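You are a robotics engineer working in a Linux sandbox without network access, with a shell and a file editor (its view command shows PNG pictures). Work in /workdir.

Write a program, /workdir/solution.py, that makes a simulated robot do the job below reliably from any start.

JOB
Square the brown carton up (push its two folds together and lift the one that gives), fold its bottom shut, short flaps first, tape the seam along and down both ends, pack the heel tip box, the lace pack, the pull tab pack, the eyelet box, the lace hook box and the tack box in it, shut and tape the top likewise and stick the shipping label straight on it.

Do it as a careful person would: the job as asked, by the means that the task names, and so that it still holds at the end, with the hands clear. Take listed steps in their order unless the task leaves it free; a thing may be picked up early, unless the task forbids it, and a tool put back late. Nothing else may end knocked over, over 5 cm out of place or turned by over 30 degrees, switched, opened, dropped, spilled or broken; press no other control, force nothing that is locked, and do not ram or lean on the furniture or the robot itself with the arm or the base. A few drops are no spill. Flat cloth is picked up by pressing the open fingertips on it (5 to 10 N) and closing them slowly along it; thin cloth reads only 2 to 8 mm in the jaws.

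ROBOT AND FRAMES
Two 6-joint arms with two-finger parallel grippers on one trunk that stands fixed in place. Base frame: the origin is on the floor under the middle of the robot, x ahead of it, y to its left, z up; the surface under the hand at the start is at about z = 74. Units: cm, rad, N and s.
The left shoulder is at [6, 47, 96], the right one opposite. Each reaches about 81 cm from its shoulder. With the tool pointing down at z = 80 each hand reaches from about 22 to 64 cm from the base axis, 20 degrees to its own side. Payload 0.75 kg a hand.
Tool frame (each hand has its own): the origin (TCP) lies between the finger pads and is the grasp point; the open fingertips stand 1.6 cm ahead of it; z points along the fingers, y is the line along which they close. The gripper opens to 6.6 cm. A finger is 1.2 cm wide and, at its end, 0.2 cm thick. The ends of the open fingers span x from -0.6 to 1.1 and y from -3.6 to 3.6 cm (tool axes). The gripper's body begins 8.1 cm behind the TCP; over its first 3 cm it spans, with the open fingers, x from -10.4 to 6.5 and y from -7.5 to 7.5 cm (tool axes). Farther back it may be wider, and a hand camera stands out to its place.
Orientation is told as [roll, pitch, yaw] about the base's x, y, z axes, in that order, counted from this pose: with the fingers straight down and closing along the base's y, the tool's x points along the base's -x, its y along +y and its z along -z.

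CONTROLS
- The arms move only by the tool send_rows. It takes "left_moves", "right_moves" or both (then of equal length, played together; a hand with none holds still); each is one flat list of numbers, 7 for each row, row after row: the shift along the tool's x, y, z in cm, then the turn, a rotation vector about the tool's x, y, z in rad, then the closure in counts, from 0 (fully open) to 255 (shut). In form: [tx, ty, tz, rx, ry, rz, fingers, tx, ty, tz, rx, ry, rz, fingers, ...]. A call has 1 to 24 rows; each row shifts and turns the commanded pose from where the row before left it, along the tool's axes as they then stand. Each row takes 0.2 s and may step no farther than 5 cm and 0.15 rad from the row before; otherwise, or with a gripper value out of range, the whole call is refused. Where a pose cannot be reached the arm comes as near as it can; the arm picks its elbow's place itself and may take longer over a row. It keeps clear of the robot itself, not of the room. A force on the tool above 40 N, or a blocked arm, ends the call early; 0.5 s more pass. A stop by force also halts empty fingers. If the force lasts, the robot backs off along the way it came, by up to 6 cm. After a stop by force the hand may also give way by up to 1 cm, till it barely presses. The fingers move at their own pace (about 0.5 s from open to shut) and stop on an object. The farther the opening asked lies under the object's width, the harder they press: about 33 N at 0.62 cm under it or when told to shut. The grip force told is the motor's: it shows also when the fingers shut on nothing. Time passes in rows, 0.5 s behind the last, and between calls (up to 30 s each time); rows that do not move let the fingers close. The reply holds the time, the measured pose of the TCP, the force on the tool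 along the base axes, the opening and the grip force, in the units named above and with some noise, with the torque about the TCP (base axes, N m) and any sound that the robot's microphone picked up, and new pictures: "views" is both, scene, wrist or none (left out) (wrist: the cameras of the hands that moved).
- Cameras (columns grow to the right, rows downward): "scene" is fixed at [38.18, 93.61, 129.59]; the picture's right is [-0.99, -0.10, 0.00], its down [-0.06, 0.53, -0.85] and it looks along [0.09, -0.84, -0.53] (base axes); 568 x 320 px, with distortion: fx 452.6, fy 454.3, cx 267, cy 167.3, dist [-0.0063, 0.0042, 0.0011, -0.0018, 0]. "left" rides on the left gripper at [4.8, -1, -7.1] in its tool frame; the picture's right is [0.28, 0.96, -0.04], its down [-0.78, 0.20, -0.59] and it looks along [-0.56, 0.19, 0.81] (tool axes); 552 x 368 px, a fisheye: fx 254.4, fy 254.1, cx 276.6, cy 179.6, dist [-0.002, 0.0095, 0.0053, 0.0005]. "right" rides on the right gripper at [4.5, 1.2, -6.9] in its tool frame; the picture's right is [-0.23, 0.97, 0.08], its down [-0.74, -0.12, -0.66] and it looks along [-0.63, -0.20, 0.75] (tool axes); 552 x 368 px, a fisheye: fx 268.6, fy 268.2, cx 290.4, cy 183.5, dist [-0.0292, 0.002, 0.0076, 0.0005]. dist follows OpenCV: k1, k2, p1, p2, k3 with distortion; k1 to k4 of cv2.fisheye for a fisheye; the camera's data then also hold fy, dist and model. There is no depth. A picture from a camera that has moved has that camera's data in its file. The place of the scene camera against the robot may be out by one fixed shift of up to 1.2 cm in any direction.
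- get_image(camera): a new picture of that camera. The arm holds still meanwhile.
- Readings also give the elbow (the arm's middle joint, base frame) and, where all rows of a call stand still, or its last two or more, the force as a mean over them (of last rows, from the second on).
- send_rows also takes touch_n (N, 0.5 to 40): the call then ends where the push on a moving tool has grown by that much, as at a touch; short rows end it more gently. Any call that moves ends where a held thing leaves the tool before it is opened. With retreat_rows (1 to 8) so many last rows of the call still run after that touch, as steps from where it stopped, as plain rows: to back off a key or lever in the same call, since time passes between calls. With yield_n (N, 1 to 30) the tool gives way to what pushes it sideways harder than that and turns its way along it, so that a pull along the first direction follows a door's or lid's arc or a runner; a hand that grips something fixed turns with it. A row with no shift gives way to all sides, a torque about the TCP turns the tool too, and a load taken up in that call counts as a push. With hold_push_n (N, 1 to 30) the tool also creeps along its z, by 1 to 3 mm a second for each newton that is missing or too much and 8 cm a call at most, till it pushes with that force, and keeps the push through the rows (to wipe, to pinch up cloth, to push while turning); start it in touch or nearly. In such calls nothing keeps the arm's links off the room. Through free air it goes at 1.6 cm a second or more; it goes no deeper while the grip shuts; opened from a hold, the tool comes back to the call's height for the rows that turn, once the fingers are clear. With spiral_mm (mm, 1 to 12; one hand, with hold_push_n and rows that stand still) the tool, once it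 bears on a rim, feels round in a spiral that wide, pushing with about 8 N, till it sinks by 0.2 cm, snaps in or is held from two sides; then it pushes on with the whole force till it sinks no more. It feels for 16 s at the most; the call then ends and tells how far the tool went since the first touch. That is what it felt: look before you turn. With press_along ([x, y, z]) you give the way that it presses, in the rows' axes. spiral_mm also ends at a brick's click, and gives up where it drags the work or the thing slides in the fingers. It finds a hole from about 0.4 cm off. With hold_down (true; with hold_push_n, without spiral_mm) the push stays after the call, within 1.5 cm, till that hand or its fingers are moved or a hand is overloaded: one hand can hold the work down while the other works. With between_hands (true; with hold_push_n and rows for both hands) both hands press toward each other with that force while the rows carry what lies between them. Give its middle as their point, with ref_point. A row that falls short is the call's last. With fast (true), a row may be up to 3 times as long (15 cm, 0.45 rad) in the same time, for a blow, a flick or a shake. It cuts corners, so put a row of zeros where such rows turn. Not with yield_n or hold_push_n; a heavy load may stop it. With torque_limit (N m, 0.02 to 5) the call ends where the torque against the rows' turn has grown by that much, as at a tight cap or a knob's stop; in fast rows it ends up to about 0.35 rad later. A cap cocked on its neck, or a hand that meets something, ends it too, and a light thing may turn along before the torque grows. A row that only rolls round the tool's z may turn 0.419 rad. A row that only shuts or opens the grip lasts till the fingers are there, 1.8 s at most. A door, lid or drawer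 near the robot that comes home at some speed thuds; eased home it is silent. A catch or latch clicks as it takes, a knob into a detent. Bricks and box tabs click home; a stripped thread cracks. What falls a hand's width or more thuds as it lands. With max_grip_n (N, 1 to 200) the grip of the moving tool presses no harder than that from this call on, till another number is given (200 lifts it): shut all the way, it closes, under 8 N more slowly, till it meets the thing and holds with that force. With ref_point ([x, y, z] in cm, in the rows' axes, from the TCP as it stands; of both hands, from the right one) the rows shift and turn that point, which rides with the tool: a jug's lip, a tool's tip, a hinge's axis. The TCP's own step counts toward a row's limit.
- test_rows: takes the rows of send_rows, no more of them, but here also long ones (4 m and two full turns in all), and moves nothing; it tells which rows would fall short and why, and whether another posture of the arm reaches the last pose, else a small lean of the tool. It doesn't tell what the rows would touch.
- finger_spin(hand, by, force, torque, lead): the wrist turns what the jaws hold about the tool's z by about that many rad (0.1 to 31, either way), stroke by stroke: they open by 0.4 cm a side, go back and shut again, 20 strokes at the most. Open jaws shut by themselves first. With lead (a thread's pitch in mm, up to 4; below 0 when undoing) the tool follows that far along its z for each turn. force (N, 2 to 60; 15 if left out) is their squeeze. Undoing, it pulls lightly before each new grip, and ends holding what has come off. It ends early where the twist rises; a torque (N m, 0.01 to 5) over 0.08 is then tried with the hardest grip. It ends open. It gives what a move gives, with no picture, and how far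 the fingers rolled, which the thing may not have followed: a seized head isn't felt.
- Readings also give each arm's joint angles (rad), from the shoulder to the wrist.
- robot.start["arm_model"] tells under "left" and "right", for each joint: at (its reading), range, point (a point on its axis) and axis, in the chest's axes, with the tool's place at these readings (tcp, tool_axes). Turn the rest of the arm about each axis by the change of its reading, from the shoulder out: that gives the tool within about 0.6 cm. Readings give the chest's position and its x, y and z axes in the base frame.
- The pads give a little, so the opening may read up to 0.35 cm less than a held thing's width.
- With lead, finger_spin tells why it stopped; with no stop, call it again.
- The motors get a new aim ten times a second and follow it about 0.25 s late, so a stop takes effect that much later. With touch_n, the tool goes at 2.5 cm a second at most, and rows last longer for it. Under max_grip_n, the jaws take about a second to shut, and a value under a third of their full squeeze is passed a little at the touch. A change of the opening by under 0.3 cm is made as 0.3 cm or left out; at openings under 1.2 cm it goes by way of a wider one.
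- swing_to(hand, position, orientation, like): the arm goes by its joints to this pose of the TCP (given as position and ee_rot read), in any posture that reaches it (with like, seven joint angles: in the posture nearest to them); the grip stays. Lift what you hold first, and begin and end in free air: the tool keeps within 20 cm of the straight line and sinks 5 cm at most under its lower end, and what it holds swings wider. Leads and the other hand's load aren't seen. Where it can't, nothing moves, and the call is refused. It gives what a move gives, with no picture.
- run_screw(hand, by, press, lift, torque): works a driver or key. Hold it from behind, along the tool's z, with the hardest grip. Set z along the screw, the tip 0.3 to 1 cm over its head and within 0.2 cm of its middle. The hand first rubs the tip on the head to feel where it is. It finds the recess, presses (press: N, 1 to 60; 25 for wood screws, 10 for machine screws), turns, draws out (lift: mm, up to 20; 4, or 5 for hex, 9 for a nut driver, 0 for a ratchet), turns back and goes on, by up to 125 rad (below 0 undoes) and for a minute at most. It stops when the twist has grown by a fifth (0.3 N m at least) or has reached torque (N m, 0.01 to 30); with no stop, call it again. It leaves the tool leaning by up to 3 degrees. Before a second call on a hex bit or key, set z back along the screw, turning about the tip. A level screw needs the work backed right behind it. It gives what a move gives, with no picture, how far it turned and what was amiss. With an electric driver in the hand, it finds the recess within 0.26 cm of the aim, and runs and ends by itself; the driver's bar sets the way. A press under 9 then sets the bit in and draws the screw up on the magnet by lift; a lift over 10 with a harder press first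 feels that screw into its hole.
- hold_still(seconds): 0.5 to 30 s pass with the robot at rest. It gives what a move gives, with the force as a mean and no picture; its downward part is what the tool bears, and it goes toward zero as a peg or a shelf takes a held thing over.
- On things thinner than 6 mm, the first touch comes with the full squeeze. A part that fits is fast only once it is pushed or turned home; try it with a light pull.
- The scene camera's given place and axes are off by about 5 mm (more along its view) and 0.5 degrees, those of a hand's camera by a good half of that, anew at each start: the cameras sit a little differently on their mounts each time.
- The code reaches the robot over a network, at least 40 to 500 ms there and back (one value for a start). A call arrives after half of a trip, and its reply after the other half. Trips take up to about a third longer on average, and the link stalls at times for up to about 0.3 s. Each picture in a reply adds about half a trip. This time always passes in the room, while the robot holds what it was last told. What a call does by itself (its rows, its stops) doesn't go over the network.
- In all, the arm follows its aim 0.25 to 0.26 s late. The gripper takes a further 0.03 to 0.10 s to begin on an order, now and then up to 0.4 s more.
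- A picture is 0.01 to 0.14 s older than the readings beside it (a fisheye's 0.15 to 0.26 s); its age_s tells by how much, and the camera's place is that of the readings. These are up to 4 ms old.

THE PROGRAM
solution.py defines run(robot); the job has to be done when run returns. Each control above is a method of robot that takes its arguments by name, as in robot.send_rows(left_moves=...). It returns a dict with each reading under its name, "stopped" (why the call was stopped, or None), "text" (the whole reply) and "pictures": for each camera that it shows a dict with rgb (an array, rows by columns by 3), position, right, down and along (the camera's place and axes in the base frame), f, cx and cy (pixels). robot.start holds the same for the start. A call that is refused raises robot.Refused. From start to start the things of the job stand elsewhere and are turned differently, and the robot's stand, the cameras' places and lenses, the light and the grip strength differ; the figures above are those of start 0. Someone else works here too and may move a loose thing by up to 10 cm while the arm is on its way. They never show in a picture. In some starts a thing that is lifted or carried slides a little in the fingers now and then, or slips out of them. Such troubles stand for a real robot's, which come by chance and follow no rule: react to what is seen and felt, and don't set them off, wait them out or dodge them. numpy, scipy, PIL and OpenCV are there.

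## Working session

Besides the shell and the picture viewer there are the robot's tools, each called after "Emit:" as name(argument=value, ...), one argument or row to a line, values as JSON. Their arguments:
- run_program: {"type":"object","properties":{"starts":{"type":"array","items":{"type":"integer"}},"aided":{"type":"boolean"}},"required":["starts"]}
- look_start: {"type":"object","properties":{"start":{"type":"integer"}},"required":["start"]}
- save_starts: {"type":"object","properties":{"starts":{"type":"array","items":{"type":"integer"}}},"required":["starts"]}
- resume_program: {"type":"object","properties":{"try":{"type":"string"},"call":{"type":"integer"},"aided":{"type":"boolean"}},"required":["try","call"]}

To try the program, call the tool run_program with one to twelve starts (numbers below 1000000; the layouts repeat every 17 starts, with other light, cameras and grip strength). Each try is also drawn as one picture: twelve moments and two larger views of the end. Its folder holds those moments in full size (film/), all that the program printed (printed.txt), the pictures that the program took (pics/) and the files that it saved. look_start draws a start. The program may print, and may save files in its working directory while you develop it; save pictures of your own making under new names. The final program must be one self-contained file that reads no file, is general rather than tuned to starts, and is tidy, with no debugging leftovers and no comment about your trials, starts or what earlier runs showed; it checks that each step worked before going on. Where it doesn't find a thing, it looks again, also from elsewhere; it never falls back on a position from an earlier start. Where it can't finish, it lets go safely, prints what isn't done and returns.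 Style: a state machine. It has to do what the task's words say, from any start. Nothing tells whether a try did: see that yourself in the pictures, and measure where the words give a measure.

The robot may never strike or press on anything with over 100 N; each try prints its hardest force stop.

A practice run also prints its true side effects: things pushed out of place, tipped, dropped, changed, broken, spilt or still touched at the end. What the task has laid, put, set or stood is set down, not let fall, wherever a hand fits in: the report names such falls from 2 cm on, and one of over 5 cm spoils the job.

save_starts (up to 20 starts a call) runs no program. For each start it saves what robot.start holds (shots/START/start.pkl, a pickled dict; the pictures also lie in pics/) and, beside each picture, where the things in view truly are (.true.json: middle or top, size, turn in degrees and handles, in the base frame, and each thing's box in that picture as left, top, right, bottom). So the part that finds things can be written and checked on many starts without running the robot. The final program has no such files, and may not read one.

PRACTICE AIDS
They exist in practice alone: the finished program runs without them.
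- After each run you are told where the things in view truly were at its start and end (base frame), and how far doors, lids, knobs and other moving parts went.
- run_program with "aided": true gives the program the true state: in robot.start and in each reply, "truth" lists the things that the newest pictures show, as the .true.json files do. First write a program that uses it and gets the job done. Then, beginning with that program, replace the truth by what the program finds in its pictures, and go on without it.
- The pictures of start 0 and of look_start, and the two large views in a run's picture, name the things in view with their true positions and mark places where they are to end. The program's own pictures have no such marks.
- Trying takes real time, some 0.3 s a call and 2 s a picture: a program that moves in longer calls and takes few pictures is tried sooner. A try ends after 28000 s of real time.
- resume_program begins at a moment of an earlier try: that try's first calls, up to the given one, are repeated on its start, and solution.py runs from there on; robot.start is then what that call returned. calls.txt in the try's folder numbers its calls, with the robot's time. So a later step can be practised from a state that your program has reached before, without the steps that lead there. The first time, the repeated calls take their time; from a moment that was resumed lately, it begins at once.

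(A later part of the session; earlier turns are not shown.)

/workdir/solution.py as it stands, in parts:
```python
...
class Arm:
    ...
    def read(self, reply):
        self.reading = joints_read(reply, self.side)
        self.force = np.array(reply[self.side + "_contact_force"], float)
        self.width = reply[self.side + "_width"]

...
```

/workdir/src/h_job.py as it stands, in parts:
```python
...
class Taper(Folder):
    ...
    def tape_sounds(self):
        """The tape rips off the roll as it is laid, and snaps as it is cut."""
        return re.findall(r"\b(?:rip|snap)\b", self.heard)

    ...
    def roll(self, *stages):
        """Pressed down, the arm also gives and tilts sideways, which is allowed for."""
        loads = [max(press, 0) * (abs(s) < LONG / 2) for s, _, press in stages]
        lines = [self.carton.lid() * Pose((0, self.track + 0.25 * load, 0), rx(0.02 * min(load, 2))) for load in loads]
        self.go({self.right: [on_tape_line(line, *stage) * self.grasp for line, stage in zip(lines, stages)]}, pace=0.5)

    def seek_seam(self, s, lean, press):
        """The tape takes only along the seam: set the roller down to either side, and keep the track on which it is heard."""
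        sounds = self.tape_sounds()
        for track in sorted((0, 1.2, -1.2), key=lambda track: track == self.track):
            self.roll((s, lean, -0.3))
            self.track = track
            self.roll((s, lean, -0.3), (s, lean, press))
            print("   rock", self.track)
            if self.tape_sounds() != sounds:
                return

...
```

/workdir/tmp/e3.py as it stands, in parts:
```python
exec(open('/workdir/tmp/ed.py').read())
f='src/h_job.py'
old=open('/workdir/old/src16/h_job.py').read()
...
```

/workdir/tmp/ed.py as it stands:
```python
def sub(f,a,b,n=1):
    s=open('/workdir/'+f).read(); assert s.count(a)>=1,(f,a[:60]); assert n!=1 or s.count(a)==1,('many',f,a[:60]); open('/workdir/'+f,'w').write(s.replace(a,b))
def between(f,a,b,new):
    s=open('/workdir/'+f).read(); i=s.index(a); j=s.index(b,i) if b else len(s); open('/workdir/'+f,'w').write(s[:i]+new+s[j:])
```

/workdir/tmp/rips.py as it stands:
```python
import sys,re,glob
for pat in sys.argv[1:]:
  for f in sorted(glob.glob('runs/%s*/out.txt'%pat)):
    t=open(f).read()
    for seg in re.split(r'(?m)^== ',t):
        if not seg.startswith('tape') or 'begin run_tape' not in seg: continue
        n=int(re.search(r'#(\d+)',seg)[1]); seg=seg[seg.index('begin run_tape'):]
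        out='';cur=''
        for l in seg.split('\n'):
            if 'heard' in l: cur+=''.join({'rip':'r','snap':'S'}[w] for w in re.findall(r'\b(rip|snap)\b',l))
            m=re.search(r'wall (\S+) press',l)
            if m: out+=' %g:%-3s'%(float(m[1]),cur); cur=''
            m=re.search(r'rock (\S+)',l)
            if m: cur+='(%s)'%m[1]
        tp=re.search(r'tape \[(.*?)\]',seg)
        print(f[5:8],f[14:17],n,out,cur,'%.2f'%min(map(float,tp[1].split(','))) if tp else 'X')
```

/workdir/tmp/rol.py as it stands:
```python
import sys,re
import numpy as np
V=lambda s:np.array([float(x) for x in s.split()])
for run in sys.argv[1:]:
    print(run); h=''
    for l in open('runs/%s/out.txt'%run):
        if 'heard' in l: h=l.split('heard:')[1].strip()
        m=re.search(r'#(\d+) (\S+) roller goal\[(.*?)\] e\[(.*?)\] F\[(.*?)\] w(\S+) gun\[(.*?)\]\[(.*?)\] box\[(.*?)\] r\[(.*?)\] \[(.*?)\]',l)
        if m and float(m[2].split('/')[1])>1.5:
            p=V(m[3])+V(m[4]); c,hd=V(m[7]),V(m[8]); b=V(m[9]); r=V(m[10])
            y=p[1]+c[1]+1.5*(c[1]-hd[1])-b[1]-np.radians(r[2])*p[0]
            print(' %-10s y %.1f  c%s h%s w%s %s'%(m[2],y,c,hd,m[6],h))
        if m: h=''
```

Emit:
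resume_program(
  try="107_start329",
  call=155,
  aided=true,
)

```text
start 329: the program ran to its end; ended at 589 s after 100 calls; force stops 0; side effects: none; picture: runs/121_start329/film.png
truly, at the start (base frame, cm): brown carton middle [34.5, 18.2, 73.8], turned -72.0 degrees; heel tip box middle [35.0, 46.7, 75.9], turned -81.0 degrees; brown carton inside top [30.3, 16.8, 82.5], turned -72.0 degrees; lace pack middle [43.7, 48.0, 75.6], turned -6.0 degrees; pull tab pack middle [33.4, 55.6, 75.4], turned -150.0 degrees; eyelet box middle [45.6, 57.7, 75.6], turned 49.0 degrees; lace hook box middle [45.3, 40.2, 75.6], turned 60.0 degrees; tack box middle [35.0, 39.5, 75.6], turned -3.0 degrees; shipping label middle [64.0, -24.4, 81.2], turned -61.0 degrees; brown carton back bottom flap middle [30.7, -0.8, 74.8], turned to 0.0 degrees (shut 90.0, open 0.0); brown carton back wall middle [39.7, 2.0, 74.8], turned to 178.0 degrees (shut 90.0, open 0.0); spares board middle [39.6, 48.1, 74.0], turned -1.0 degrees; brown carton left top flap middle [42.0, 24.3, 74.5], turned to 0.0 degrees (shut 90.0, open 0.0); brown carton left wall middle [33.4, 21.5, 74.5], turned to 2.0 degrees (shut 90.0, open 0.0); brown carton front bottom flap middle [25.6, 15.3, 73.8], turned to 0.0 degrees (shut 90.0, open 0.0); brown carton front top flap middle [43.4, 21.0, 73.8], turned to 0.0 degrees (shut 90.0, open 0.0)
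truly, at the end (base frame, cm): brown carton middle [32.7, -10.7, 87.3], turned -19.0 degrees; heel tip box middle [35.0, 46.7, 75.9], turned -81.0 degrees; brown carton inside top [35.5, -2.5, 91.8], turned -19.0 degrees; lace pack middle [43.7, 48.0, 75.6], turned -6.0 degrees; pull tab pack middle [33.4, 55.6, 75.4], turned -150.0 degrees; eyelet box middle [45.6, 57.7, 75.6], turned 49.0 degrees; lace hook box middle [45.3, 40.2, 75.6], turned 60.0 degrees; tack box middle [35.0, 39.5, 75.6], turned -3.0 degrees; shipping label middle [64.0, -24.4, 81.2], turned -61.0 degrees; brown carton right bottom flap middle [43.1, -5.0, 91.9], turned to 91.7 degrees (shut 90.0, open 0.0); brown carton left bottom flap middle [28.1, 0.0, 91.9], turned to 91.3 degrees (shut 90.0, open 0.0); brown carton left wall middle [24.0, 1.4, 87.3], turned to 89.3 degrees (shut 90.0, open 0.0); brown carton right wall middle [47.1, -6.4, 87.3], turned to 89.3 degrees (shut 90.0, open 0.0); brown carton front bottom flap middle [34.1, -6.6, 92.4], turned to 90.2 degrees (shut 90.0, open 0.0); brown carton back bottom flap middle [37.1, 1.6, 92.3], turned to 90.4 degrees (shut 90.0, open 0.0); brown carton left top flap middle [24.0, 1.4, 78.3], turned to 0.0 degrees (shut 90.0, open 0.0)
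truly, parts that move: brown carton back bottom flap turns from 90 (shut) to 0 (open) degrees: 0 at the start, 0 to 90.6 on the way, 90.4 at the end; brown carton back wall turns from 90 (shut) to 0 (open) degrees: 178 at the start, 90.2 to 178 on the way, 90.7 at the end; brown carton left top flap turns from 90 (shut) to 0 (open) degrees: 0 at the start, 0 to 0 on the way, 0 at the end; brown carton left wall turns from 90 (shut) to 0 (open) degrees: 2 at the start, 2 to 89.8 on the way, 89.3 at the end; brown carton front bottom flap turns from 90 (shut) to 0 (open) degrees: 0 at the start, 0 to 90.3 on the way, 90.2 at the end; brown carton front top flap turns from 90 (shut) to 0 (open) degrees: 0 at the start, 0 to 2.7 on the way, 0.6 at the end; brown carton left bottom flap turns from 90 (shut) to 0 (open) degrees: 87.7 at the start, 87.7 to 93.9 on the way, 91.3 at the end; brown carton right bottom flap turns from 90 (shut) to 0 (open) degrees: 87.7 at the start, 87.7 to 91.7 on the way, 91.7 at the end
```

```bash
cd /workdir && python3 tmp/rips.py 120 121; grep -E "^!!|FAIL" runs/12[01]*/out.txt | cut -c1-200; python3 tmp/rol.py 120_start328 121_start329 | sed 's/ c\[.*w/ w/' | paste - - -
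```

```text
120 328 488  -20:r   -17.5:Sr  -15:r   -9.8:r   -7:r   -3.5:r   0:r   3.7:r   7.4:r   11:rr  15.2:r   17.3:rr  19.5:Sr  S 1.00
121 329 164  -20:    -17.5:r   -15:r   -10.6:r(1.2) -7:r   -3.5:r   0:r   3.7:r   7.4:r   11:r   15.2:rr  17.3:r   19.5:    S 0.96
120_start328	 -20.0/2.0  y -0.2  w2.18 	 -20.0/3.4  y 0.0  w2.21 rip
 -20.0/3.8  y -0.0  w2.24 	 -20.0/4.2  y -0.1  w2.24 	 -17.5/4.2  y -0.2  w2.24 snap, rip
 -15.0/4.2  y -0.2  w2.24 rip	 -9.8/2.0   y -0.7  w2.18 rip	 -7.0/2.0   y -0.3  w2.18 rip
 -3.5/2.0   y -0.1  w2.18 rip	 0.0/2.0    y -0.3  w2.18 rip	 3.7/2.0    y -0.3  w2.18 rip
 7.4/2.0    y -0.7  w2.18 rip	 11.0/2.0   y -0.9  w2.18 rip, rip	 15.2/2.0   y -0.2  w2.24 rip
 17.3/2.0   y -0.5  w2.24 rip	 17.3/2.4   y -0.9  w2.31 rip	 17.3/2.8   y -0.8  w2.31 
 19.5/2.8   y -0.9  w2.31 snap, rip	 19.5/1.8   y -1.2  w2.31 snap	121_start329
 -20.0/2.0  y -1.1  w2.18 	 -20.0/2.9  y -1.3  w2.21 	 -17.5/2.9  y -1.1  w2.21 rip
 -17.5/3.4  y -1.0  w2.24 	 -15.0/3.4  y -1.0  w2.24 rip	 -10.6/2.0  y -1.6  w2.18 
 -10.6/2.0  y -0.4  w2.18 	 -7.0/2.0   y 0.2  w2.18 rip	 -3.5/2.0   y 0.2  w2.18 rip
 0.0/2.0    y 0.2  w2.18 rip	 3.7/2.0    y -0.1  w2.18 rip	 7.4/2.0    y -0.2  w2.18 rip
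 11.0/2.0   y 0.3  w2.18 rip	 15.2/2.0   y -0.3  w2.26 rip	 15.2/2.6   y -0.5  w2.31 
 15.2/3.1   y -0.5  w2.31 	 17.3/3.1   y -0.3  w2.31 rip	 19.5/3.1   y -0.1  w2.31 
 19.5/2.1   y -0.6  w2.31 snap		
```

```bash
cd /workdir && python3 - <<'E'
exec(open('/workdir/tmp/ed.py').read())
sub('src/h_job.py','''        sounds = self.tape_sounds()
        for track in sorted((0, 1.2, -1.2), key=lambda track: track == self.track):
            self.roll((s, lean, -0.3))
            self.track = track
''','''        for track in sorted((0, 1.2, -1.2), key=lambda track: track == self.track):
            self.roll((s, lean, -0.3))
            self.track, sounds = track, self.tape_sounds()
''')
E
cp -r src old/src17; python3 final.py; cp solution.py old/final_122.py; wc solution.py; python3 -m pyflakes solution.py 2>&1 | head; grep -n "print(" solution.py
```

```text
2558 lines; longest 120
  2557  16081 131494 solution.py
python3.13: No module named pyflakes
2533:        print("Not done: " + self.undone())
2553:        print("%s: %s" % (state.__name__, trouble))
```

Emit:
run_program(
  starts=[330,331,332,333,334,335,336,337,338,339,340,341],
)

```text
start 330: the program ran to its end; ended at 1270 s after 564 calls; force stops 0; side effects: none; picture: runs/122_start330/film.png
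truly, at the start (base frame, cm): brown carton middle [42.8, -1.3, 73.6], turned -71.0 degrees; heel tip box middle [49.9, 27.8, 75.8], turned 80.0 degrees; brown carton inside top [38.6, -2.7, 82.2], turned -71.0 degrees; lace pack middle [43.2, 35.3, 75.3], turned -54.0 degrees; pull tab pack middle [42.0, 23.4, 75.1], turned 147.0 degrees; eyelet box middle [46.7, 41.9, 75.5], turned 34.0 degrees; lace hook box middle [35.5, 29.6, 75.5], turned -12.0 degrees; tack box middle [56.1, 33.9, 75.4], turned 58.0 degrees; shipping label middle [76.2, -35.3, 80.9], turned -49.0 degrees; brown carton left bottom flap middle [33.2, -0.9, 74.3], turned to 0.0 degrees (shut 90.0, open 0.0); brown carton front bottom flap middle [33.9, -4.3, 73.6], turned to 0.0 degrees (shut 90.0, open 0.0); brown carton left wall middle [41.7, 2.0, 74.3], turned to 2.0 degrees (shut 90.0, open 0.0); brown carton back bottom flap middle [39.5, -20.4, 74.6], turned to 0.0 degrees (shut 90.0, open 0.0); brown carton left top flap middle [50.2, 5.0, 74.3], turned to 0.0 degrees (shut 90.0, open 0.0); brown carton back wall middle [48.3, -17.3, 74.6], turned to 178.0 degrees (shut 90.0, open 0.0); brown carton front top flap middle [51.7, 1.8, 73.6], turned to 0.0 degrees (shut 90.0, open 0.0)
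truly, at the end (base frame, cm): brown carton middle [44.2, -0.8, 78.6], turned -28.0 degrees; shipping label middle [38.7, -11.4, 83.9], turned -118.0 degrees; spares board middle [44.9, 32.3, 73.7], turned 138.0 degrees; red tape gun middle [53.1, -37.9, 76.3], turned -6.0 degrees; brown carton back top flap middle [38.5, -12.5, 83.7], turned to 90.0 degrees (shut 90.0, open 0.0); brown carton back wall middle [36.5, -16.3, 78.6], turned to 91.5 degrees (shut 90.0, open 0.0); brown carton right top flap middle [47.3, -12.3, 83.3], turned to 90.0 degrees (shut 90.0, open 0.0); brown carton right wall middle [51.1, -14.3, 78.6], turned to 88.5 degrees (shut 90.0, open 0.0); brown carton left top flap middle [33.4, -4.8, 83.3], turned to 90.0 degrees (shut 90.0, open 0.0); brown carton front top flap middle [42.2, -4.6, 83.7], turned to 90.2 degrees (shut 90.0, open 0.0)
truly, parts that move: brown carton left bottom flap turns from 90 (shut) to 0 (open) degrees: 0 at the start, -1.4 to 142.7 on the way, 89.7 at the end; brown carton front bottom flap turns from 90 (shut) to 0 (open) degrees: 0 at the start, -1.1 to 90.3 on the way, 90 at the end; brown carton left wall turns from 90 (shut) to 0 (open) degrees: 2 at the start, 2 to 132.5 on the way, 88.5 at the end; brown carton back bottom flap turns from 90 (shut) to 0 (open) degrees: 0 at the start, 0 to 90.3 on the way, 90 at the end; brown carton left top flap turns from 90 (shut) to 0 (open) degrees: 0 at the start, 0 to 123 on the way, 90 at the end; brown carton back wall turns from 90 (shut) to 0 (open) degrees: 178 at the start, 47.5 to 178 on the way, 91.5 at the end; brown carton front top flap turns from 90 (shut) to 0 (open) degrees: 0 at the start, -0.3 to 90.7 on the way, 90.2 at the end; brown carton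 back top flap turns from 90 (shut) to 0 (open) degrees: 0 at the start, -2.2 to 90.3 on the way, 90 at the end

start 331: the program ran to its end; ended at 1435 s after 601 calls; force stops 0; side effects: none; picture: runs/122_start331/film.png
truly, at the start (base frame, cm): brown carton middle [43.1, -5.7, 74.8], turned -76.0 degrees; heel tip box middle [51.2, 27.6, 77.0], turned -154.0 degrees; brown carton inside top [38.8, -6.7, 83.4], turned -76.0 degrees; lace pack middle [60.8, 33.3, 76.5], turned 24.0 degrees; pull tab pack middle [48.0, 36.4, 76.3], turned 0.0 degrees; eyelet box middle [52.6, 19.5, 76.8], turned 25.0 degrees; lace hook box middle [62.3, 26.0, 76.8], turned 16.0 degrees; tack box middle [58.5, 41.5, 76.7], turned 172.0 degrees; shipping label middle [77.7, -36.2, 82.1], turned -86.0 degrees; brown carton front bottom flap middle [34.0, -7.9, 74.8], turned to 0.0 degrees (shut 90.0, open 0.0); brown carton left bottom flap middle [33.6, -4.4, 75.4], turned to 0.0 degrees (shut 90.0, open 0.0); brown carton back bottom flap middle [38.0, -24.4, 75.7], turned to 0.0 degrees (shut 90.0, open 0.0); brown carton left wall middle [42.3, -2.2, 75.4], turned to 2.0 degrees (shut 90.0, open 0.0); spares board middle [55.3, 31.1, 74.9], turned 19.0 degrees; brown carton back wall middle [47.1, -22.2, 75.7], turned to 178.0 degrees (shut 90.0, open 0.0); brown carton right bottom flap middle [39.2, -27.7, 75.1], turned to -0.0 degrees (shut 90.0, open 0.0)
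truly, at the end (base frame, cm): brown carton middle [48.4, 1.1, 79.8], turned -32.0 degrees; shipping label middle [42.2, -9.5, 85.1], turned -122.0 degrees; red tape gun middle [54.2, -42.0, 77.5], turned -11.0 degrees; spares board middle [55.3, 31.1, 74.9], turned 19.0 degrees; brown carton back wall middle [39.8, -13.9, 79.8], turned to 92.2 degrees (shut 90.0, open 0.0); brown carton back top flap middle [42.1, -10.3, 84.9], turned to 90.2 degrees (shut 90.0, open 0.0); brown carton right top flap middle [50.7, -10.7, 84.5], turned to 90.0 degrees (shut 90.0, open 0.0); brown carton right wall middle [54.5, -12.9, 79.8], turned to 87.8 degrees (shut 90.0, open 0.0); brown carton back bottom flap middle [42.1, -10.3, 74.8], turned to 90.0 degrees (shut 90.0, open 0.0); brown carton left top flap middle [37.5, -2.1, 84.5], turned to 90.0 degrees (shut 90.0, open 0.0)
truly, parts that move: brown carton front bottom flap turns from 90 (shut) to 0 (open) degrees: 0 at the start, -0.6 to 90.3 on the way, 90 at the end; brown carton left bottom flap turns from 90 (shut) to 0 (open) degrees: 0 at the start, -0.3 to 144.1 on the way, 89.7 at the end; brown carton back bottom flap turns from 90 (shut) to 0 (open) degrees: 0 at the start, 0 to 90.3 on the way, 90 at the end; brown carton left wall turns from 90 (shut) to 0 (open) degrees: 2 at the start, 2 to 96.7 on the way, 87.8 at the end; brown carton back wall turns from 90 (shut) to 0 (open) degrees: 178 at the start, 46.8 to 178 on the way, 92.2 at the end; brown carton right bottom flap turns from 90 (shut) to 0 (open) degrees: -0 at the start, -0.5 to 144.7 on the way, 89.7 at the end; brown carton right wall turns from 90 (shut) to 0 (open) degrees: 2 at the start, 2 to 133.2 on the way, 87.8 at the end; brown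 carton right top flap turns from 90 (shut) to 0 (open) degrees: -0 at the start, -0 to 126.3 on the way, 90 at the end
pack: the hand has missed the pull tab pack

start 332: the program ran to its end; ended at 430 s after 183 calls; force stops 4, the hardest at 40 N; side effects: none; picture: runs/122_start332/film.png
truly, at the start (base frame, cm): brown carton middle [48.7, 4.2, 75.1], turned -114.0 degrees; heel tip box middle [55.4, 37.1, 77.3], turned 87.0 degrees; brown carton inside top [44.6, 6.0, 83.8], turned -114.0 degrees; lace pack middle [63.2, 42.3, 76.7], turned 118.0 degrees; pull tab pack middle [62.8, 28.6, 76.6], turned 56.0 degrees; eyelet box middle [54.2, 25.3, 77.0], turned 92.0 degrees; lace hook box middle [48.9, 31.9, 77.0], turned 143.0 degrees; tack box middle [69.3, 35.2, 76.9], turned -46.0 degrees; shipping label middle [63.6, -45.3, 82.4], turned -127.0 degrees; brown carton back bottom flap middle [33.1, -7.4, 76.1], turned to 0.0 degrees (shut 90.0, open 0.0); brown carton back wall middle [41.6, -11.3, 76.1], turned to 178.0 degrees (shut 90.0, open 0.0); brown carton left bottom flap middle [41.9, 11.1, 75.8], turned to 0.0 degrees (shut 90.0, open 0.0); brown carton front bottom flap middle [40.1, 8.1, 75.1], turned to 0.0 degrees (shut 90.0, open 0.0); spares board middle [58.7, 32.9, 75.2], turned -52.0 degrees; brown carton back top flap middle [50.2, -15.2, 76.1], turned to 0.0 degrees (shut 90.0, open 0.0); brown carton left wall middle [50.1, 7.4, 75.8], turned to 2.0 degrees (shut 90.0, open 0.0)
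truly, at the end (base frame, cm): brown carton middle [33.2, 20.6, 75.1], turned -71.0 degrees; heel tip box middle [55.5, 37.2, 77.3], turned 86.0 degrees; brown carton inside top [29.1, 19.1, 83.8], turned -71.0 degrees; lace pack middle [63.4, 42.3, 76.7], turned 118.0 degrees; pull tab pack middle [62.9, 28.7, 76.6], turned 56.0 degrees; eyelet box middle [54.3, 25.4, 77.0], turned 92.0 degrees; lace hook box middle [49.0, 32.0, 77.0], turned 143.0 degrees; tack box middle [69.4, 35.2, 76.9], turned -46.0 degrees; shipping label middle [63.6, -45.3, 82.4], turned -127.0 degrees; brown carton left top flap middle [40.0, 28.6, 80.5], turned to 0.1 degrees (shut 90.0, open 0.0); red tape gun middle [37.6, -36.7, 77.8], turned 24.0 degrees; brown carton left wall middle [31.5, 25.6, 80.6], turned to 36.9 degrees (shut 90.0, open 0.0); brown carton left bottom flap middle [23.0, 22.5, 80.5], turned to 1.6 degrees (shut 90.0, open 0.0); brown carton front top flap middle [42.1, 23.7, 75.1], turned to 0.4 degrees (shut 90.0, open 0.0); brown carton back top flap middle [46.6, 10.9, 85.7], turned to 0.1 degrees (shut 90.0, open 0.0); spares board middle [58.9, 33.0, 75.2], turned -52.0 degrees
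truly, parts that move: brown carton back bottom flap turns from 90 (shut) to 0 (open) degrees: 0 at the start, 0 to 0.1 on the way, 0.1 at the end; brown carton back wall turns from 90 (shut) to 0 (open) degrees: 178 at the start, 82.5 to 178 on the way, 143.1 at the end; brown carton left bottom flap turns from 90 (shut) to 0 (open) degrees: 0 at the start, 0 to 1.6 on the way, 1.6 at the end; brown carton front bottom flap turns from 90 (shut) to 0 (open) degrees: 0 at the start, -0.3 to 0.9 on the way, -0.3 at the end; brown carton back top flap turns from 90 (shut) to 0 (open) degrees: 0 at the start, 0 to 0.1 on the way, 0.1 at the end; brown carton left wall turns from 90 (shut) to 0 (open) degrees: 2 at the start, 2 to 97.5 on the way, 36.9 at the end; brown carton right top flap turns from 90 (shut) to 0 (open) degrees: -0 at the start, -0 to 0.2 on the way, 0.2 at the end; brown carton right wall turns from 90 (shut) to 0 (open) degrees: 2 at the start, 2 to 36.9 on the way, 36.9 at the end
square_up: stopped in row 3 (left hand): the force on the tool passed its limit at 40 N (the readings are from after the stop); the commanded pose is now the measured one
square_up: the carton has not stayed open
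square_up: the carton has not stayed open
square_up: the carton has not stayed open
square_up: the carton has not stayed open
Not done: squaring the carton up, shutting and taping the bottom, packing the heel tip box, packing the lace pack, packing the pull tab pack, packing the eyelet box, packing the lace hook box, packing the tack box, shutting and taping the top, sticking the label on straight

start 333: the program ran to its end; ended at 1521 s after 576 calls; force stops 3, the hardest at 40 N; side effects: none; picture: runs/122_start333/film.png
truly, at the start (base frame, cm): brown carton middle [43.0, -0.9, 74.6], turned -78.0 degrees; heel tip box middle [44.0, 29.1, 76.8], turned -49.0 degrees; brown carton inside top [38.7, -1.8, 83.2], turned -78.0 degrees; lace pack middle [33.4, 27.9, 76.2], turned -41.0 degrees; pull tab pack middle [42.2, 20.3, 76.0], turned -22.0 degrees; eyelet box middle [33.3, 20.7, 76.5], turned -24.0 degrees; lace hook box middle [32.5, 36.3, 76.5], turned -107.0 degrees; tack box middle [43.2, 37.5, 76.4], turned 39.0 degrees; shipping label middle [76.2, -33.3, 81.9], turned -100.0 degrees; spares board middle [38.4, 28.5, 74.7], turned -174.0 degrees; brown carton left bottom flap middle [33.5, 0.7, 75.2], turned to 0.0 degrees (shut 90.0, open 0.0); brown carton front bottom flap middle [33.8, -2.8, 74.6], turned to 0.0 degrees (shut 90.0, open 0.0); brown carton left wall middle [42.3, 2.5, 75.2], turned to 2.0 degrees (shut 90.0, open 0.0); brown carton back bottom flap middle [37.4, -19.5, 75.5], turned to 0.0 degrees (shut 90.0, open 0.0); brown carton left top flap middle [51.1, 4.4, 75.2], turned to 0.0 degrees (shut 90.0, open 0.0); brown carton right bottom flap middle [38.5, -22.8, 74.9], turned to -0.0 degrees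 (shut 90.0, open 0.0)
truly, at the end (base frame, cm): brown carton middle [49.2, 1.1, 79.6], turned -32.0 degrees; shipping label middle [42.3, -9.5, 84.9], turned -123.0 degrees; spares board middle [38.4, 28.5, 74.7], turned -174.0 degrees; red tape gun middle [53.1, -38.2, 77.3], turned 58.0 degrees; brown carton back wall middle [40.1, -13.6, 79.6], turned to 90.7 degrees (shut 90.0, open 0.0); brown carton back top flap middle [42.4, -10.0, 84.7], turned to 90.1 degrees (shut 90.0, open 0.0); brown carton right top flap middle [51.3, -10.5, 84.3], turned to 90.0 degrees (shut 90.0, open 0.0); brown carton right wall middle [54.9, -12.8, 79.6], turned to 89.3 degrees (shut 90.0, open 0.0); brown carton back bottom flap middle [42.4, -10.0, 74.6], turned to 90.0 degrees (shut 90.0, open 0.0); brown carton left top flap middle [38.0, -2.0, 84.3], turned to 90.0 degrees (shut 90.0, open 0.0)
truly, parts that move: brown carton left bottom flap turns from 90 (shut) to 0 (open) degrees: 0 at the start, -0.7 to 143 on the way, 89.7 at the end; brown carton front bottom flap turns from 90 (shut) to 0 (open) degrees: 0 at the start, -1 to 90.3 on the way, 90 at the end; brown carton left wall turns from 90 (shut) to 0 (open) degrees: 2 at the start, 2 to 133.2 on the way, 89.3 at the end; brown carton back bottom flap turns from 90 (shut) to 0 (open) degrees: 0 at the start, 0 to 90.3 on the way, 90 at the end; brown carton left top flap turns from 90 (shut) to 0 (open) degrees: 0 at the start, 0 to 116.2 on the way, 90 at the end; brown carton right bottom flap turns from 90 (shut) to 0 (open) degrees: -0 at the start, -1.7 to 144.3 on the way, 89.7 at the end; brown carton right wall turns from 90 (shut) to 0 (open) degrees: 2 at the start, 2 to 133.2 on the way, 89.3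 at the end; brown carton back wall turns from 90 (shut) to 0 (open) degrees: 178 at the start, 46.8 to 178 on the way, 90.7 at the end
shut_long_flaps: stopped in row 3 (left hand): the force on the tool passed its limit at 40 N (the readings are from after the stop); the commanded pose is now the measured one

start 334: the program ran to its end; ended at 1371 s after 542 calls; force stops 0; side effects: none; picture: runs/122_start334/film.png
truly, at the start (base frame, cm): brown carton middle [37.2, 7.3, 73.2], turned -60.0 degrees; heel tip box middle [36.0, 38.8, 75.3], turned -174.0 degrees; brown carton inside top [33.3, 5.0, 81.9], turned -60.0 degrees; lace pack middle [46.0, 40.8, 75.0], turned 178.0 degrees; pull tab pack middle [37.1, 47.8, 74.8], turned -163.0 degrees; eyelet box middle [46.6, 50.5, 75.1], turned -10.0 degrees; lace hook box middle [47.6, 33.8, 75.1], turned 79.0 degrees; tack box middle [37.7, 31.2, 75.0], turned -37.0 degrees; shipping label middle [73.4, -31.1, 80.6], turned -56.0 degrees; spares board middle [42.2, 40.8, 73.3], turned 8.0 degrees; brown carton front bottom flap middle [29.1, 2.5, 73.2], turned to 0.0 degrees (shut 90.0, open 0.0); brown carton left bottom flap middle [27.6, 5.8, 73.9], turned to 0.0 degrees (shut 90.0, open 0.0); brown carton back bottom flap middle [37.7, -12.1, 74.2], turned to 0.0 degrees (shut 90.0, open 0.0); brown carton left wall middle [35.4, 10.3, 73.9], turned to 2.0 degrees (shut 90.0, open 0.0); brown carton back wall middle [45.8, -7.4, 74.2], turned to 178.0 degrees (shut 90.0, open 0.0); brown carton right bottom flap middle [39.8, -15.0, 73.5], turned to -0.0 degrees (shut 90.0, open 0.0)
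truly, at the end (base frame, cm): brown carton middle [43.5, 0.0, 78.3], turned -28.0 degrees; shipping label middle [37.7, -11.3, 83.6], turned -117.0 degrees; spares board middle [42.2, 40.8, 73.3], turned 8.0 degrees; red tape gun middle [50.4, -33.6, 76.0], turned 39.0 degrees; brown carton back top flap middle [37.8, -11.8, 83.4], turned to 90.1 degrees (shut 90.0, open 0.0); brown carton back wall middle [35.8, -15.6, 78.3], turned to 91.5 degrees (shut 90.0, open 0.0); brown carton right top flap middle [46.6, -11.6, 83.0], turned to 90.0 degrees (shut 90.0, open 0.0); brown carton right wall middle [50.4, -13.5, 78.3], turned to 88.5 degrees (shut 90.0, open 0.0); brown carton left top flap middle [32.7, -4.1, 83.0], turned to 90.0 degrees (shut 90.0, open 0.0); brown carton front top flap middle [41.5, -3.9, 83.4], turned to 90.3 degrees (shut 90.0, open 0.0)
truly, parts that move: brown carton front bottom flap turns from 90 (shut) to 0 (open) degrees: 0 at the start, -1.5 to 90.3 on the way, 90 at the end; brown carton left bottom flap turns from 90 (shut) to 0 (open) degrees: 0 at the start, -0.1 to 141.8 on the way, 89.7 at the end; brown carton back bottom flap turns from 90 (shut) to 0 (open) degrees: 0 at the start, 0 to 90.4 on the way, 90 at the end; brown carton left wall turns from 90 (shut) to 0 (open) degrees: 2 at the start, 2 to 133.2 on the way, 88.5 at the end; brown carton back wall turns from 90 (shut) to 0 (open) degrees: 178 at the start, 46.8 to 178 on the way, 91.5 at the end; brown carton right bottom flap turns from 90 (shut) to 0 (open) degrees: -0 at the start, -0 to 143.7 on the way, 89.7 at the end; brown carton left top flap turns from 90 (shut) to 0 (open) degrees: 0 at the start, 0 to 125.1 on the way, 90 at the end; brown carton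 front top flap turns from 90 (shut) to 0 (open) degrees: 0 at the start, -0.3 to 90.3 on the way, 90.3 at the end

start 335: the program ran to its end; ended at 1352 s after 527 calls; force stops 0; side effects: none; picture: runs/122_start335/film.png
truly, at the start (base frame, cm): brown carton middle [47.1, 0.9, 74.8], turned -94.0 degrees; heel tip box middle [43.1, 27.5, 76.9], turned -12.0 degrees; brown carton inside top [42.6, 1.2, 83.5], turned -94.0 degrees; lace pack middle [34.2, 27.8, 76.4], turned 69.0 degrees; pull tab pack middle [42.8, 36.8, 76.2], turned -8.0 degrees; eyelet box middle [50.9, 26.2, 76.7], turned -104.0 degrees; lace hook box middle [32.5, 39.4, 76.7], turned 96.0 degrees; tack box middle [51.8, 37.4, 76.6], turned -81.0 degrees; shipping label middle [68.3, -42.4, 82.1], turned -87.0 degrees; brown carton back bottom flap middle [36.7, -15.5, 75.8], turned to 0.0 degrees (shut 90.0, open 0.0); brown carton front bottom flap middle [37.7, 1.5, 74.8], turned to 0.0 degrees (shut 90.0, open 0.0); brown carton left bottom flap middle [38.3, 5.0, 75.5], turned to 0.0 degrees (shut 90.0, open 0.0); brown carton back wall middle [46.0, -16.1, 75.8], turned to 178.0 degrees (shut 90.0, open 0.0); spares board middle [42.8, 33.2, 74.9], turned 93.0 degrees; brown carton left wall middle [47.3, 4.4, 75.5], turned to 2.0 degrees (shut 90.0, open 0.0); brown carton back top flap middle [55.4, -16.6, 75.8], turned to 0.0 degrees (shut 90.0, open 0.0)
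truly, at the end (base frame, cm): brown carton middle [45.1, 3.9, 79.9], turned -28.0 degrees; shipping label middle [39.6, -6.9, 85.1], turned -116.0 degrees; red tape gun middle [47.6, -42.6, 77.5], turned 41.0 degrees; spares board middle [42.8, 33.2, 74.9], turned 93.0 degrees; brown carton back wall middle [37.5, -11.8, 79.9], turned to 91.9 degrees (shut 90.0, open 0.0); brown carton back top flap middle [39.5, -7.9, 84.9], turned to 90.2 degrees (shut 90.0, open 0.0); brown carton right top flap middle [48.2, -7.7, 84.5], turned to 90.0 degrees (shut 90.0, open 0.0); brown carton right wall middle [52.0, -9.6, 79.9], turned to 88.1 degrees (shut 90.0, open 0.0); label feeder middle [70.9, -42.3, 78.4], turned -87.0 degrees
truly, parts that move: brown carton back bottom flap turns from 90 (shut) to 0 (open) degrees: 0 at the start, 0 to 90.3 on the way, 90 at the end; brown carton front bottom flap turns from 90 (shut) to 0 (open) degrees: 0 at the start, -1 to 90.3 on the way, 90 at the end; brown carton left bottom flap turns from 90 (shut) to 0 (open) degrees: 0 at the start, -0.8 to 142.7 on the way, 89.7 at the end; brown carton back wall turns from 90 (shut) to 0 (open) degrees: 178 at the start, 47.4 to 178 on the way, 91.9 at the end; brown carton left wall turns from 90 (shut) to 0 (open) degrees: 2 at the start, 2 to 132.6 on the way, 88.1 at the end; brown carton back top flap turns from 90 (shut) to 0 (open) degrees: 0 at the start, -2.1 to 90.3 on the way, 90.2 at the end; brown carton right bottom flap turns from 90 (shut) to 0 (open) degrees: -0 at the start, -0 to 142.5 on the way, 89.7 at the end; brown carton right wall turns from 90 (shut) to 0 (open) degrees: 2 at the start, 2 to 90.1 on the way, 88.1 at the end

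start 336: the program ran to its end; ended at 1292 s after 536 calls; force stops 0; side effects: none; picture: runs/122_start336/film.png
truly, at the start (base frame, cm): brown carton middle [45.1, -5.6, 74.0], turned -83.0 degrees; heel tip box middle [63.5, 26.7, 76.2], turned 121.0 degrees; brown carton inside top [40.7, -6.2, 82.7], turned -83.0 degrees; lace pack middle [54.1, 24.4, 75.7], turned -168.0 degrees; pull tab pack middle [66.5, 17.9, 75.5], turned 22.0 degrees; eyelet box middle [53.6, 32.2, 75.9], turned -72.0 degrees; lace hook box middle [63.0, 35.4, 75.9], turned -180.0 degrees; tack box middle [57.0, 17.9, 75.8], turned 57.0 degrees; shipping label middle [70.2, -44.1, 81.3], turned -103.0 degrees; brown carton front bottom flap middle [35.8, -6.8, 74.0], turned to 0.0 degrees (shut 90.0, open 0.0); brown carton left bottom flap middle [35.7, -3.3, 74.7], turned to 0.0 degrees (shut 90.0, open 0.0); spares board middle [59.0, 25.9, 74.1], turned -164.0 degrees; brown carton back bottom flap middle [38.0, -23.6, 75.0], turned to 0.0 degrees (shut 90.0, open 0.0); brown carton left wall middle [44.6, -2.1, 74.7], turned to 2.0 degrees (shut 90.0, open 0.0); brown carton right bottom flap middle [38.8, -27.1, 74.3], turned to -0.0 degrees (shut 90.0, open 0.0); brown carton back wall middle [47.3, -22.4, 75.0], turned to 178.0 degrees (shut 90.0, open 0.0)
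truly, at the end (base frame, cm): brown carton middle [47.0, -2.6, 79.1], turned -37.0 degrees; shipping label middle [39.7, -12.4, 84.3], turned -127.0 degrees; red tape gun middle [46.0, -45.0, 76.7], turned -12.0 degrees; brown carton back top flap middle [39.4, -13.2, 84.1], turned to 90.2 degrees (shut 90.0, open 0.0); brown carton back wall middle [36.9, -16.7, 79.1], turned to 91.1 degrees (shut 90.0, open 0.0); brown carton right top flap middle [48.2, -14.4, 83.7], turned to 90.0 degrees (shut 90.0, open 0.0); brown carton right wall middle [51.7, -16.9, 79.1], turned to 88.9 degrees (shut 90.0, open 0.0); spares board middle [59.0, 25.9, 74.1], turned -164.0 degrees; brown carton back bottom flap middle [39.4, -13.2, 74.0], turned to 90.0 degrees (shut 90.0, open 0.0); brown carton front top flap middle [44.4, -6.0, 84.1], turned to 90.2 degrees (shut 90.0, open 0.0); brown carton left top flap middle [35.7, -4.9, 83.7], turned to 90.0 degrees (shut 90.0, open 0.0)
truly, parts that move: brown carton front bottom flap turns from 90 (shut) to 0 (open) degrees: 0 at the start, -1.7 to 90.3 on the way, 90 at the end; brown carton left bottom flap turns from 90 (shut) to 0 (open) degrees: 0 at the start, -0.3 to 142.4 on the way, 89.7 at the end; brown carton back bottom flap turns from 90 (shut) to 0 (open) degrees: 0 at the start, 0 to 90.3 on the way, 90 at the end; brown carton left wall turns from 90 (shut) to 0 (open) degrees: 2 at the start, 2 to 96.7 on the way, 88.9 at the end; brown carton right bottom flap turns from 90 (shut) to 0 (open) degrees: -0 at the start, -0 to 141 on the way, 89.7 at the end; brown carton back wall turns from 90 (shut) to 0 (open) degrees: 178 at the start, 47.9 to 178 on the way, 91.1 at the end; brown carton right wall turns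 from 90 (shut) to 0 (open) degrees: 2 at the start, 2 to 132.1 on the way, 88.9 at the end; brown carton right top flap turns from 90 (shut) to 0 (open) degrees: -0 at the start, -0 to 120.1 on the way, 90 at the end

start 337: the program ran to its end; ended at 1760 s after 660 calls; force stops 0; side effects: none; picture: runs/122_start337/film.png
truly, at the start (base frame, cm): brown carton middle [49.0, 7.5, 75.2], turned -95.0 degrees; heel tip box middle [72.4, 39.5, 77.3], turned 10.0 degrees; brown carton inside top [44.6, 7.9, 83.8], turned -95.0 degrees; lace pack middle [62.4, 37.3, 76.9], turned 5.0 degrees; pull tab pack middle [71.8, 31.0, 76.7], turned 82.0 degrees; eyelet box middle [73.1, 47.6, 77.1], turned 158.0 degrees; lace hook box middle [64.3, 47.5, 77.1], turned 70.0 degrees; tack box middle [64.3, 30.8, 77.0], turned -91.0 degrees; shipping label middle [74.9, -35.8, 82.5], turned -98.0 degrees; brown carton back bottom flap middle [38.1, -8.6, 76.1], turned to 0.0 degrees (shut 90.0, open 0.0); brown carton back wall middle [47.5, -9.4, 76.1], turned to 178.0 degrees (shut 90.0, open 0.0); brown carton front bottom flap middle [39.7, 8.4, 75.2], turned to 0.0 degrees (shut 90.0, open 0.0); brown carton left bottom flap middle [40.4, 11.8, 75.8], turned to 0.0 degrees (shut 90.0, open 0.0); brown carton left wall middle [49.3, 11.0, 75.8], turned to 2.0 degrees (shut 90.0, open 0.0); brown carton back top flap middle [56.8, -10.3, 76.1], turned to 0.0 degrees (shut 90.0, open 0.0); brown carton front top flap middle [58.4, 6.7, 75.2], turned to 0.0 degrees (shut 90.0, open 0.0)
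truly, at the end (base frame, cm): brown carton middle [52.7, 0.2, 80.2], turned -35.0 degrees; shipping label middle [45.8, -10.5, 85.5], turned -125.0 degrees; red tape gun middle [50.2, -29.7, 77.9], turned -19.0 degrees; brown carton back wall middle [43.2, -14.3, 80.2], turned to 91.6 degrees (shut 90.0, open 0.0); brown carton back top flap middle [45.6, -10.8, 85.3], turned to 90.2 degrees (shut 90.0, open 0.0); spares board middle [68.0, 39.7, 75.3], turned -177.0 degrees; brown carton back bottom flap middle [45.6, -10.8, 75.2], turned to 90.0 degrees (shut 90.0, open 0.0); brown carton left top flap middle [41.5, -2.5, 84.9], turned to 89.9 degrees (shut 90.0, open 0.0)
truly, parts that move: brown carton back bottom flap turns from 90 (shut) to 0 (open) degrees: 0 at the start, 0 to 90.3 on the way, 90 at the end; brown carton back wall turns from 90 (shut) to 0 (open) degrees: 178 at the start, 47.6 to 178 on the way, 91.6 at the end; brown carton front bottom flap turns from 90 (shut) to 0 (open) degrees: 0 at the start, 0 to 90.3 on the way, 90 at the end; brown carton left bottom flap turns from 90 (shut) to 0 (open) degrees: 0 at the start, -0.5 to 148.5 on the way, 89.7 at the end; brown carton left wall turns from 90 (shut) to 0 (open) degrees: 2 at the start, 2 to 132.4 on the way, 88.4 at the end; brown carton back top flap turns from 90 (shut) to 0 (open) degrees: 0 at the start, -2.6 to 90.4 on the way, 90.2 at the end; brown carton front top flap turns from 90 (shut) to 0 (open) degrees: 0 at the start, -1.5 to 90.3 on the way, 90.2 at the end; brown carton right bottom flap turns from 90 (shut) to 0 (open) degrees: -0 at the start, -0.7 to 140.1 on the way, 89.7 at the end
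square_up: a hand has slipped off its fold
turn: the hands have no room to work
pack: the hands have no room to work
pack: the hands have no room to work
pack: the hands have no room to work

start 338: the program ran to its end; ended at 1523 s after 602 calls; force stops 0; side effects: none; picture: runs/122_start338/film.png
truly, at the start (base frame, cm): brown carton middle [45.4, 10.3, 75.0], turned -93.0 degrees; heel tip box middle [39.8, 33.0, 77.1], turned 164.0 degrees; brown carton inside top [41.0, 10.5, 83.7], turned -93.0 degrees; lace pack middle [40.8, 41.2, 76.6], turned -46.0 degrees; pull tab pack middle [31.5, 30.6, 76.5], turned 118.0 degrees; eyelet box middle [47.3, 44.3, 76.9], turned -68.0 degrees; lace hook box middle [29.9, 43.9, 76.9], turned -91.0 degrees; tack box middle [47.6, 30.9, 76.8], turned 155.0 degrees; shipping label middle [72.8, -21.8, 82.4], turned -86.0 degrees; brown carton back bottom flap middle [35.2, -6.2, 76.0], turned to 0.0 degrees (shut 90.0, open 0.0); brown carton right bottom flap middle [35.4, -9.8, 75.3], turned to -0.0 degrees (shut 90.0, open 0.0); brown carton back wall middle [44.6, -6.7, 76.0], turned to 178.0 degrees (shut 90.0, open 0.0); brown carton right wall middle [44.4, -10.2, 75.3], turned to 2.0 degrees (shut 90.0, open 0.0); brown carton front bottom flap middle [36.1, 10.7, 75.0], turned to 0.0 degrees (shut 90.0, open 0.0); brown carton left bottom flap middle [36.6, 14.2, 75.7], turned to 0.0 degrees (shut 90.0, open 0.0); brown carton back top flap middle [53.9, -7.2, 76.0], turned to 0.0 degrees (shut 90.0, open 0.0)
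truly, at the end (base frame, cm): brown carton middle [47.4, 4.6, 80.1], turned -28.0 degrees; shipping label middle [41.6, -6.4, 85.4], turned -118.0 degrees; spares board middle [39.1, 38.6, 75.2], turned 96.0 degrees; red tape gun middle [48.5, -28.5, 77.8], turned 31.0 degrees; brown carton back wall middle [39.5, -10.8, 80.1], turned to 91.3 degrees (shut 90.0, open 0.0); brown carton back top flap middle [41.5, -7.0, 85.2], turned to 90.1 degrees (shut 90.0, open 0.0); brown carton right top flap middle [50.3, -6.9, 84.8], turned to 90.0 degrees (shut 90.0, open 0.0); brown carton right wall middle [54.2, -8.9, 80.1], turned to 88.7 degrees (shut 90.0, open 0.0)
truly, parts that move: brown carton back bottom flap turns from 90 (shut) to 0 (open) degrees: 0 at the start, 0 to 90.3 on the way, 90 at the end; brown carton right bottom flap turns from 90 (shut) to 0 (open) degrees: -0 at the start, -0 to 142 on the way, 89.7 at the end; brown carton back wall turns from 90 (shut) to 0 (open) degrees: 178 at the start, 47.5 to 178 on the way, 91.3 at the end; brown carton right wall turns from 90 (shut) to 0 (open) degrees: 2 at the start, 2 to 132.5 on the way, 88.7 at the end; brown carton front bottom flap turns from 90 (shut) to 0 (open) degrees: 0 at the start, -1.6 to 90.3 on the way, 90 at the end; brown carton left bottom flap turns from 90 (shut) to 0 (open) degrees: 0 at the start, -0.4 to 142.3 on the way, 89.7 at the end; brown carton back top flap turns from 90 (shut) to 0 (open) degrees: 0 at the start, -1.5 to 90.6 on the way, 90.1 at the end; brown carton left wall turns from 90 (shut) to 0 (open) degrees: 2 at the start, 2 to 132.5 on the way, 88.7 at the end
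pack: the hand has missed the lace hook box
shut_long_flaps: the long flap has not gone over the short ones
shut_long_flaps: the long flap has not gone over the short ones

start 339: the program ran to its end; ended at 1445 s after 617 calls; force stops 0; side effects: none; picture: runs/122_start339/film.png
truly, at the start (base frame, cm): brown carton middle [37.3, -1.6, 73.6], turned -81.0 degrees; heel tip box middle [35.4, 32.1, 75.7], turned 63.0 degrees; brown carton inside top [32.9, -2.3, 82.3], turned -81.0 degrees; lace pack middle [45.6, 39.3, 75.2], turned -150.0 degrees; pull tab pack middle [30.6, 39.6, 75.1], turned -78.0 degrees; eyelet box middle [41.4, 44.7, 75.5], turned 156.0 degrees; lace hook box middle [41.0, 25.3, 75.5], turned 17.0 degrees; tack box middle [49.3, 32.0, 75.4], turned 76.0 degrees; shipping label middle [73.3, -35.5, 80.9], turned -85.0 degrees; spares board middle [40.3, 35.7, 73.7], turned 28.0 degrees; brown carton left wall middle [36.7, 1.9, 74.3], turned to 2.0 degrees (shut 90.0, open 0.0); brown carton front bottom flap middle [28.0, -3.0, 73.6], turned to 0.0 degrees (shut 90.0, open 0.0); brown carton left bottom flap middle [27.9, 0.5, 74.3], turned to 0.0 degrees (shut 90.0, open 0.0); brown carton back wall middle [39.9, -18.4, 74.6], turned to 178.0 degrees (shut 90.0, open 0.0); brown carton back bottom flap middle [30.6, -19.8, 74.6], turned to 0.0 degrees (shut 90.0, open 0.0); brown carton left top flap middle [45.6, 3.3, 74.3], turned to 0.0 degrees (shut 90.0, open 0.0)
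truly, at the end (base frame, cm): brown carton middle [44.5, -1.3, 78.7], turned -28.0 degrees; shipping label middle [39.1, -12.5, 84.0], turned -119.0 degrees; spares board middle [40.3, 35.7, 73.7], turned 28.0 degrees; red tape gun middle [50.4, -39.2, 76.3], turned -5.0 degrees; brown carton back top flap middle [39.0, -13.1, 83.7], turned to 90.1 degrees (shut 90.0, open 0.0); brown carton back wall middle [37.0, -16.9, 78.7], turned to 92.0 degrees (shut 90.0, open 0.0); brown carton right top flap middle [47.7, -12.9, 83.3], turned to 90.0 degrees (shut 90.0, open 0.0); brown carton right wall middle [51.5, -14.8, 78.7], turned to 88.0 degrees (shut 90.0, open 0.0); brown carton back bottom flap middle [39.0, -13.1, 73.6], turned to 90.0 degrees (shut 90.0, open 0.0); brown carton left top flap middle [33.9, -5.3, 83.3], turned to 90.0 degrees (shut 90.0, open 0.0); brown carton front top flap middle [42.5, -5.1, 83.7], turned to 90.2 degrees (shut 90.0, open 0.0)
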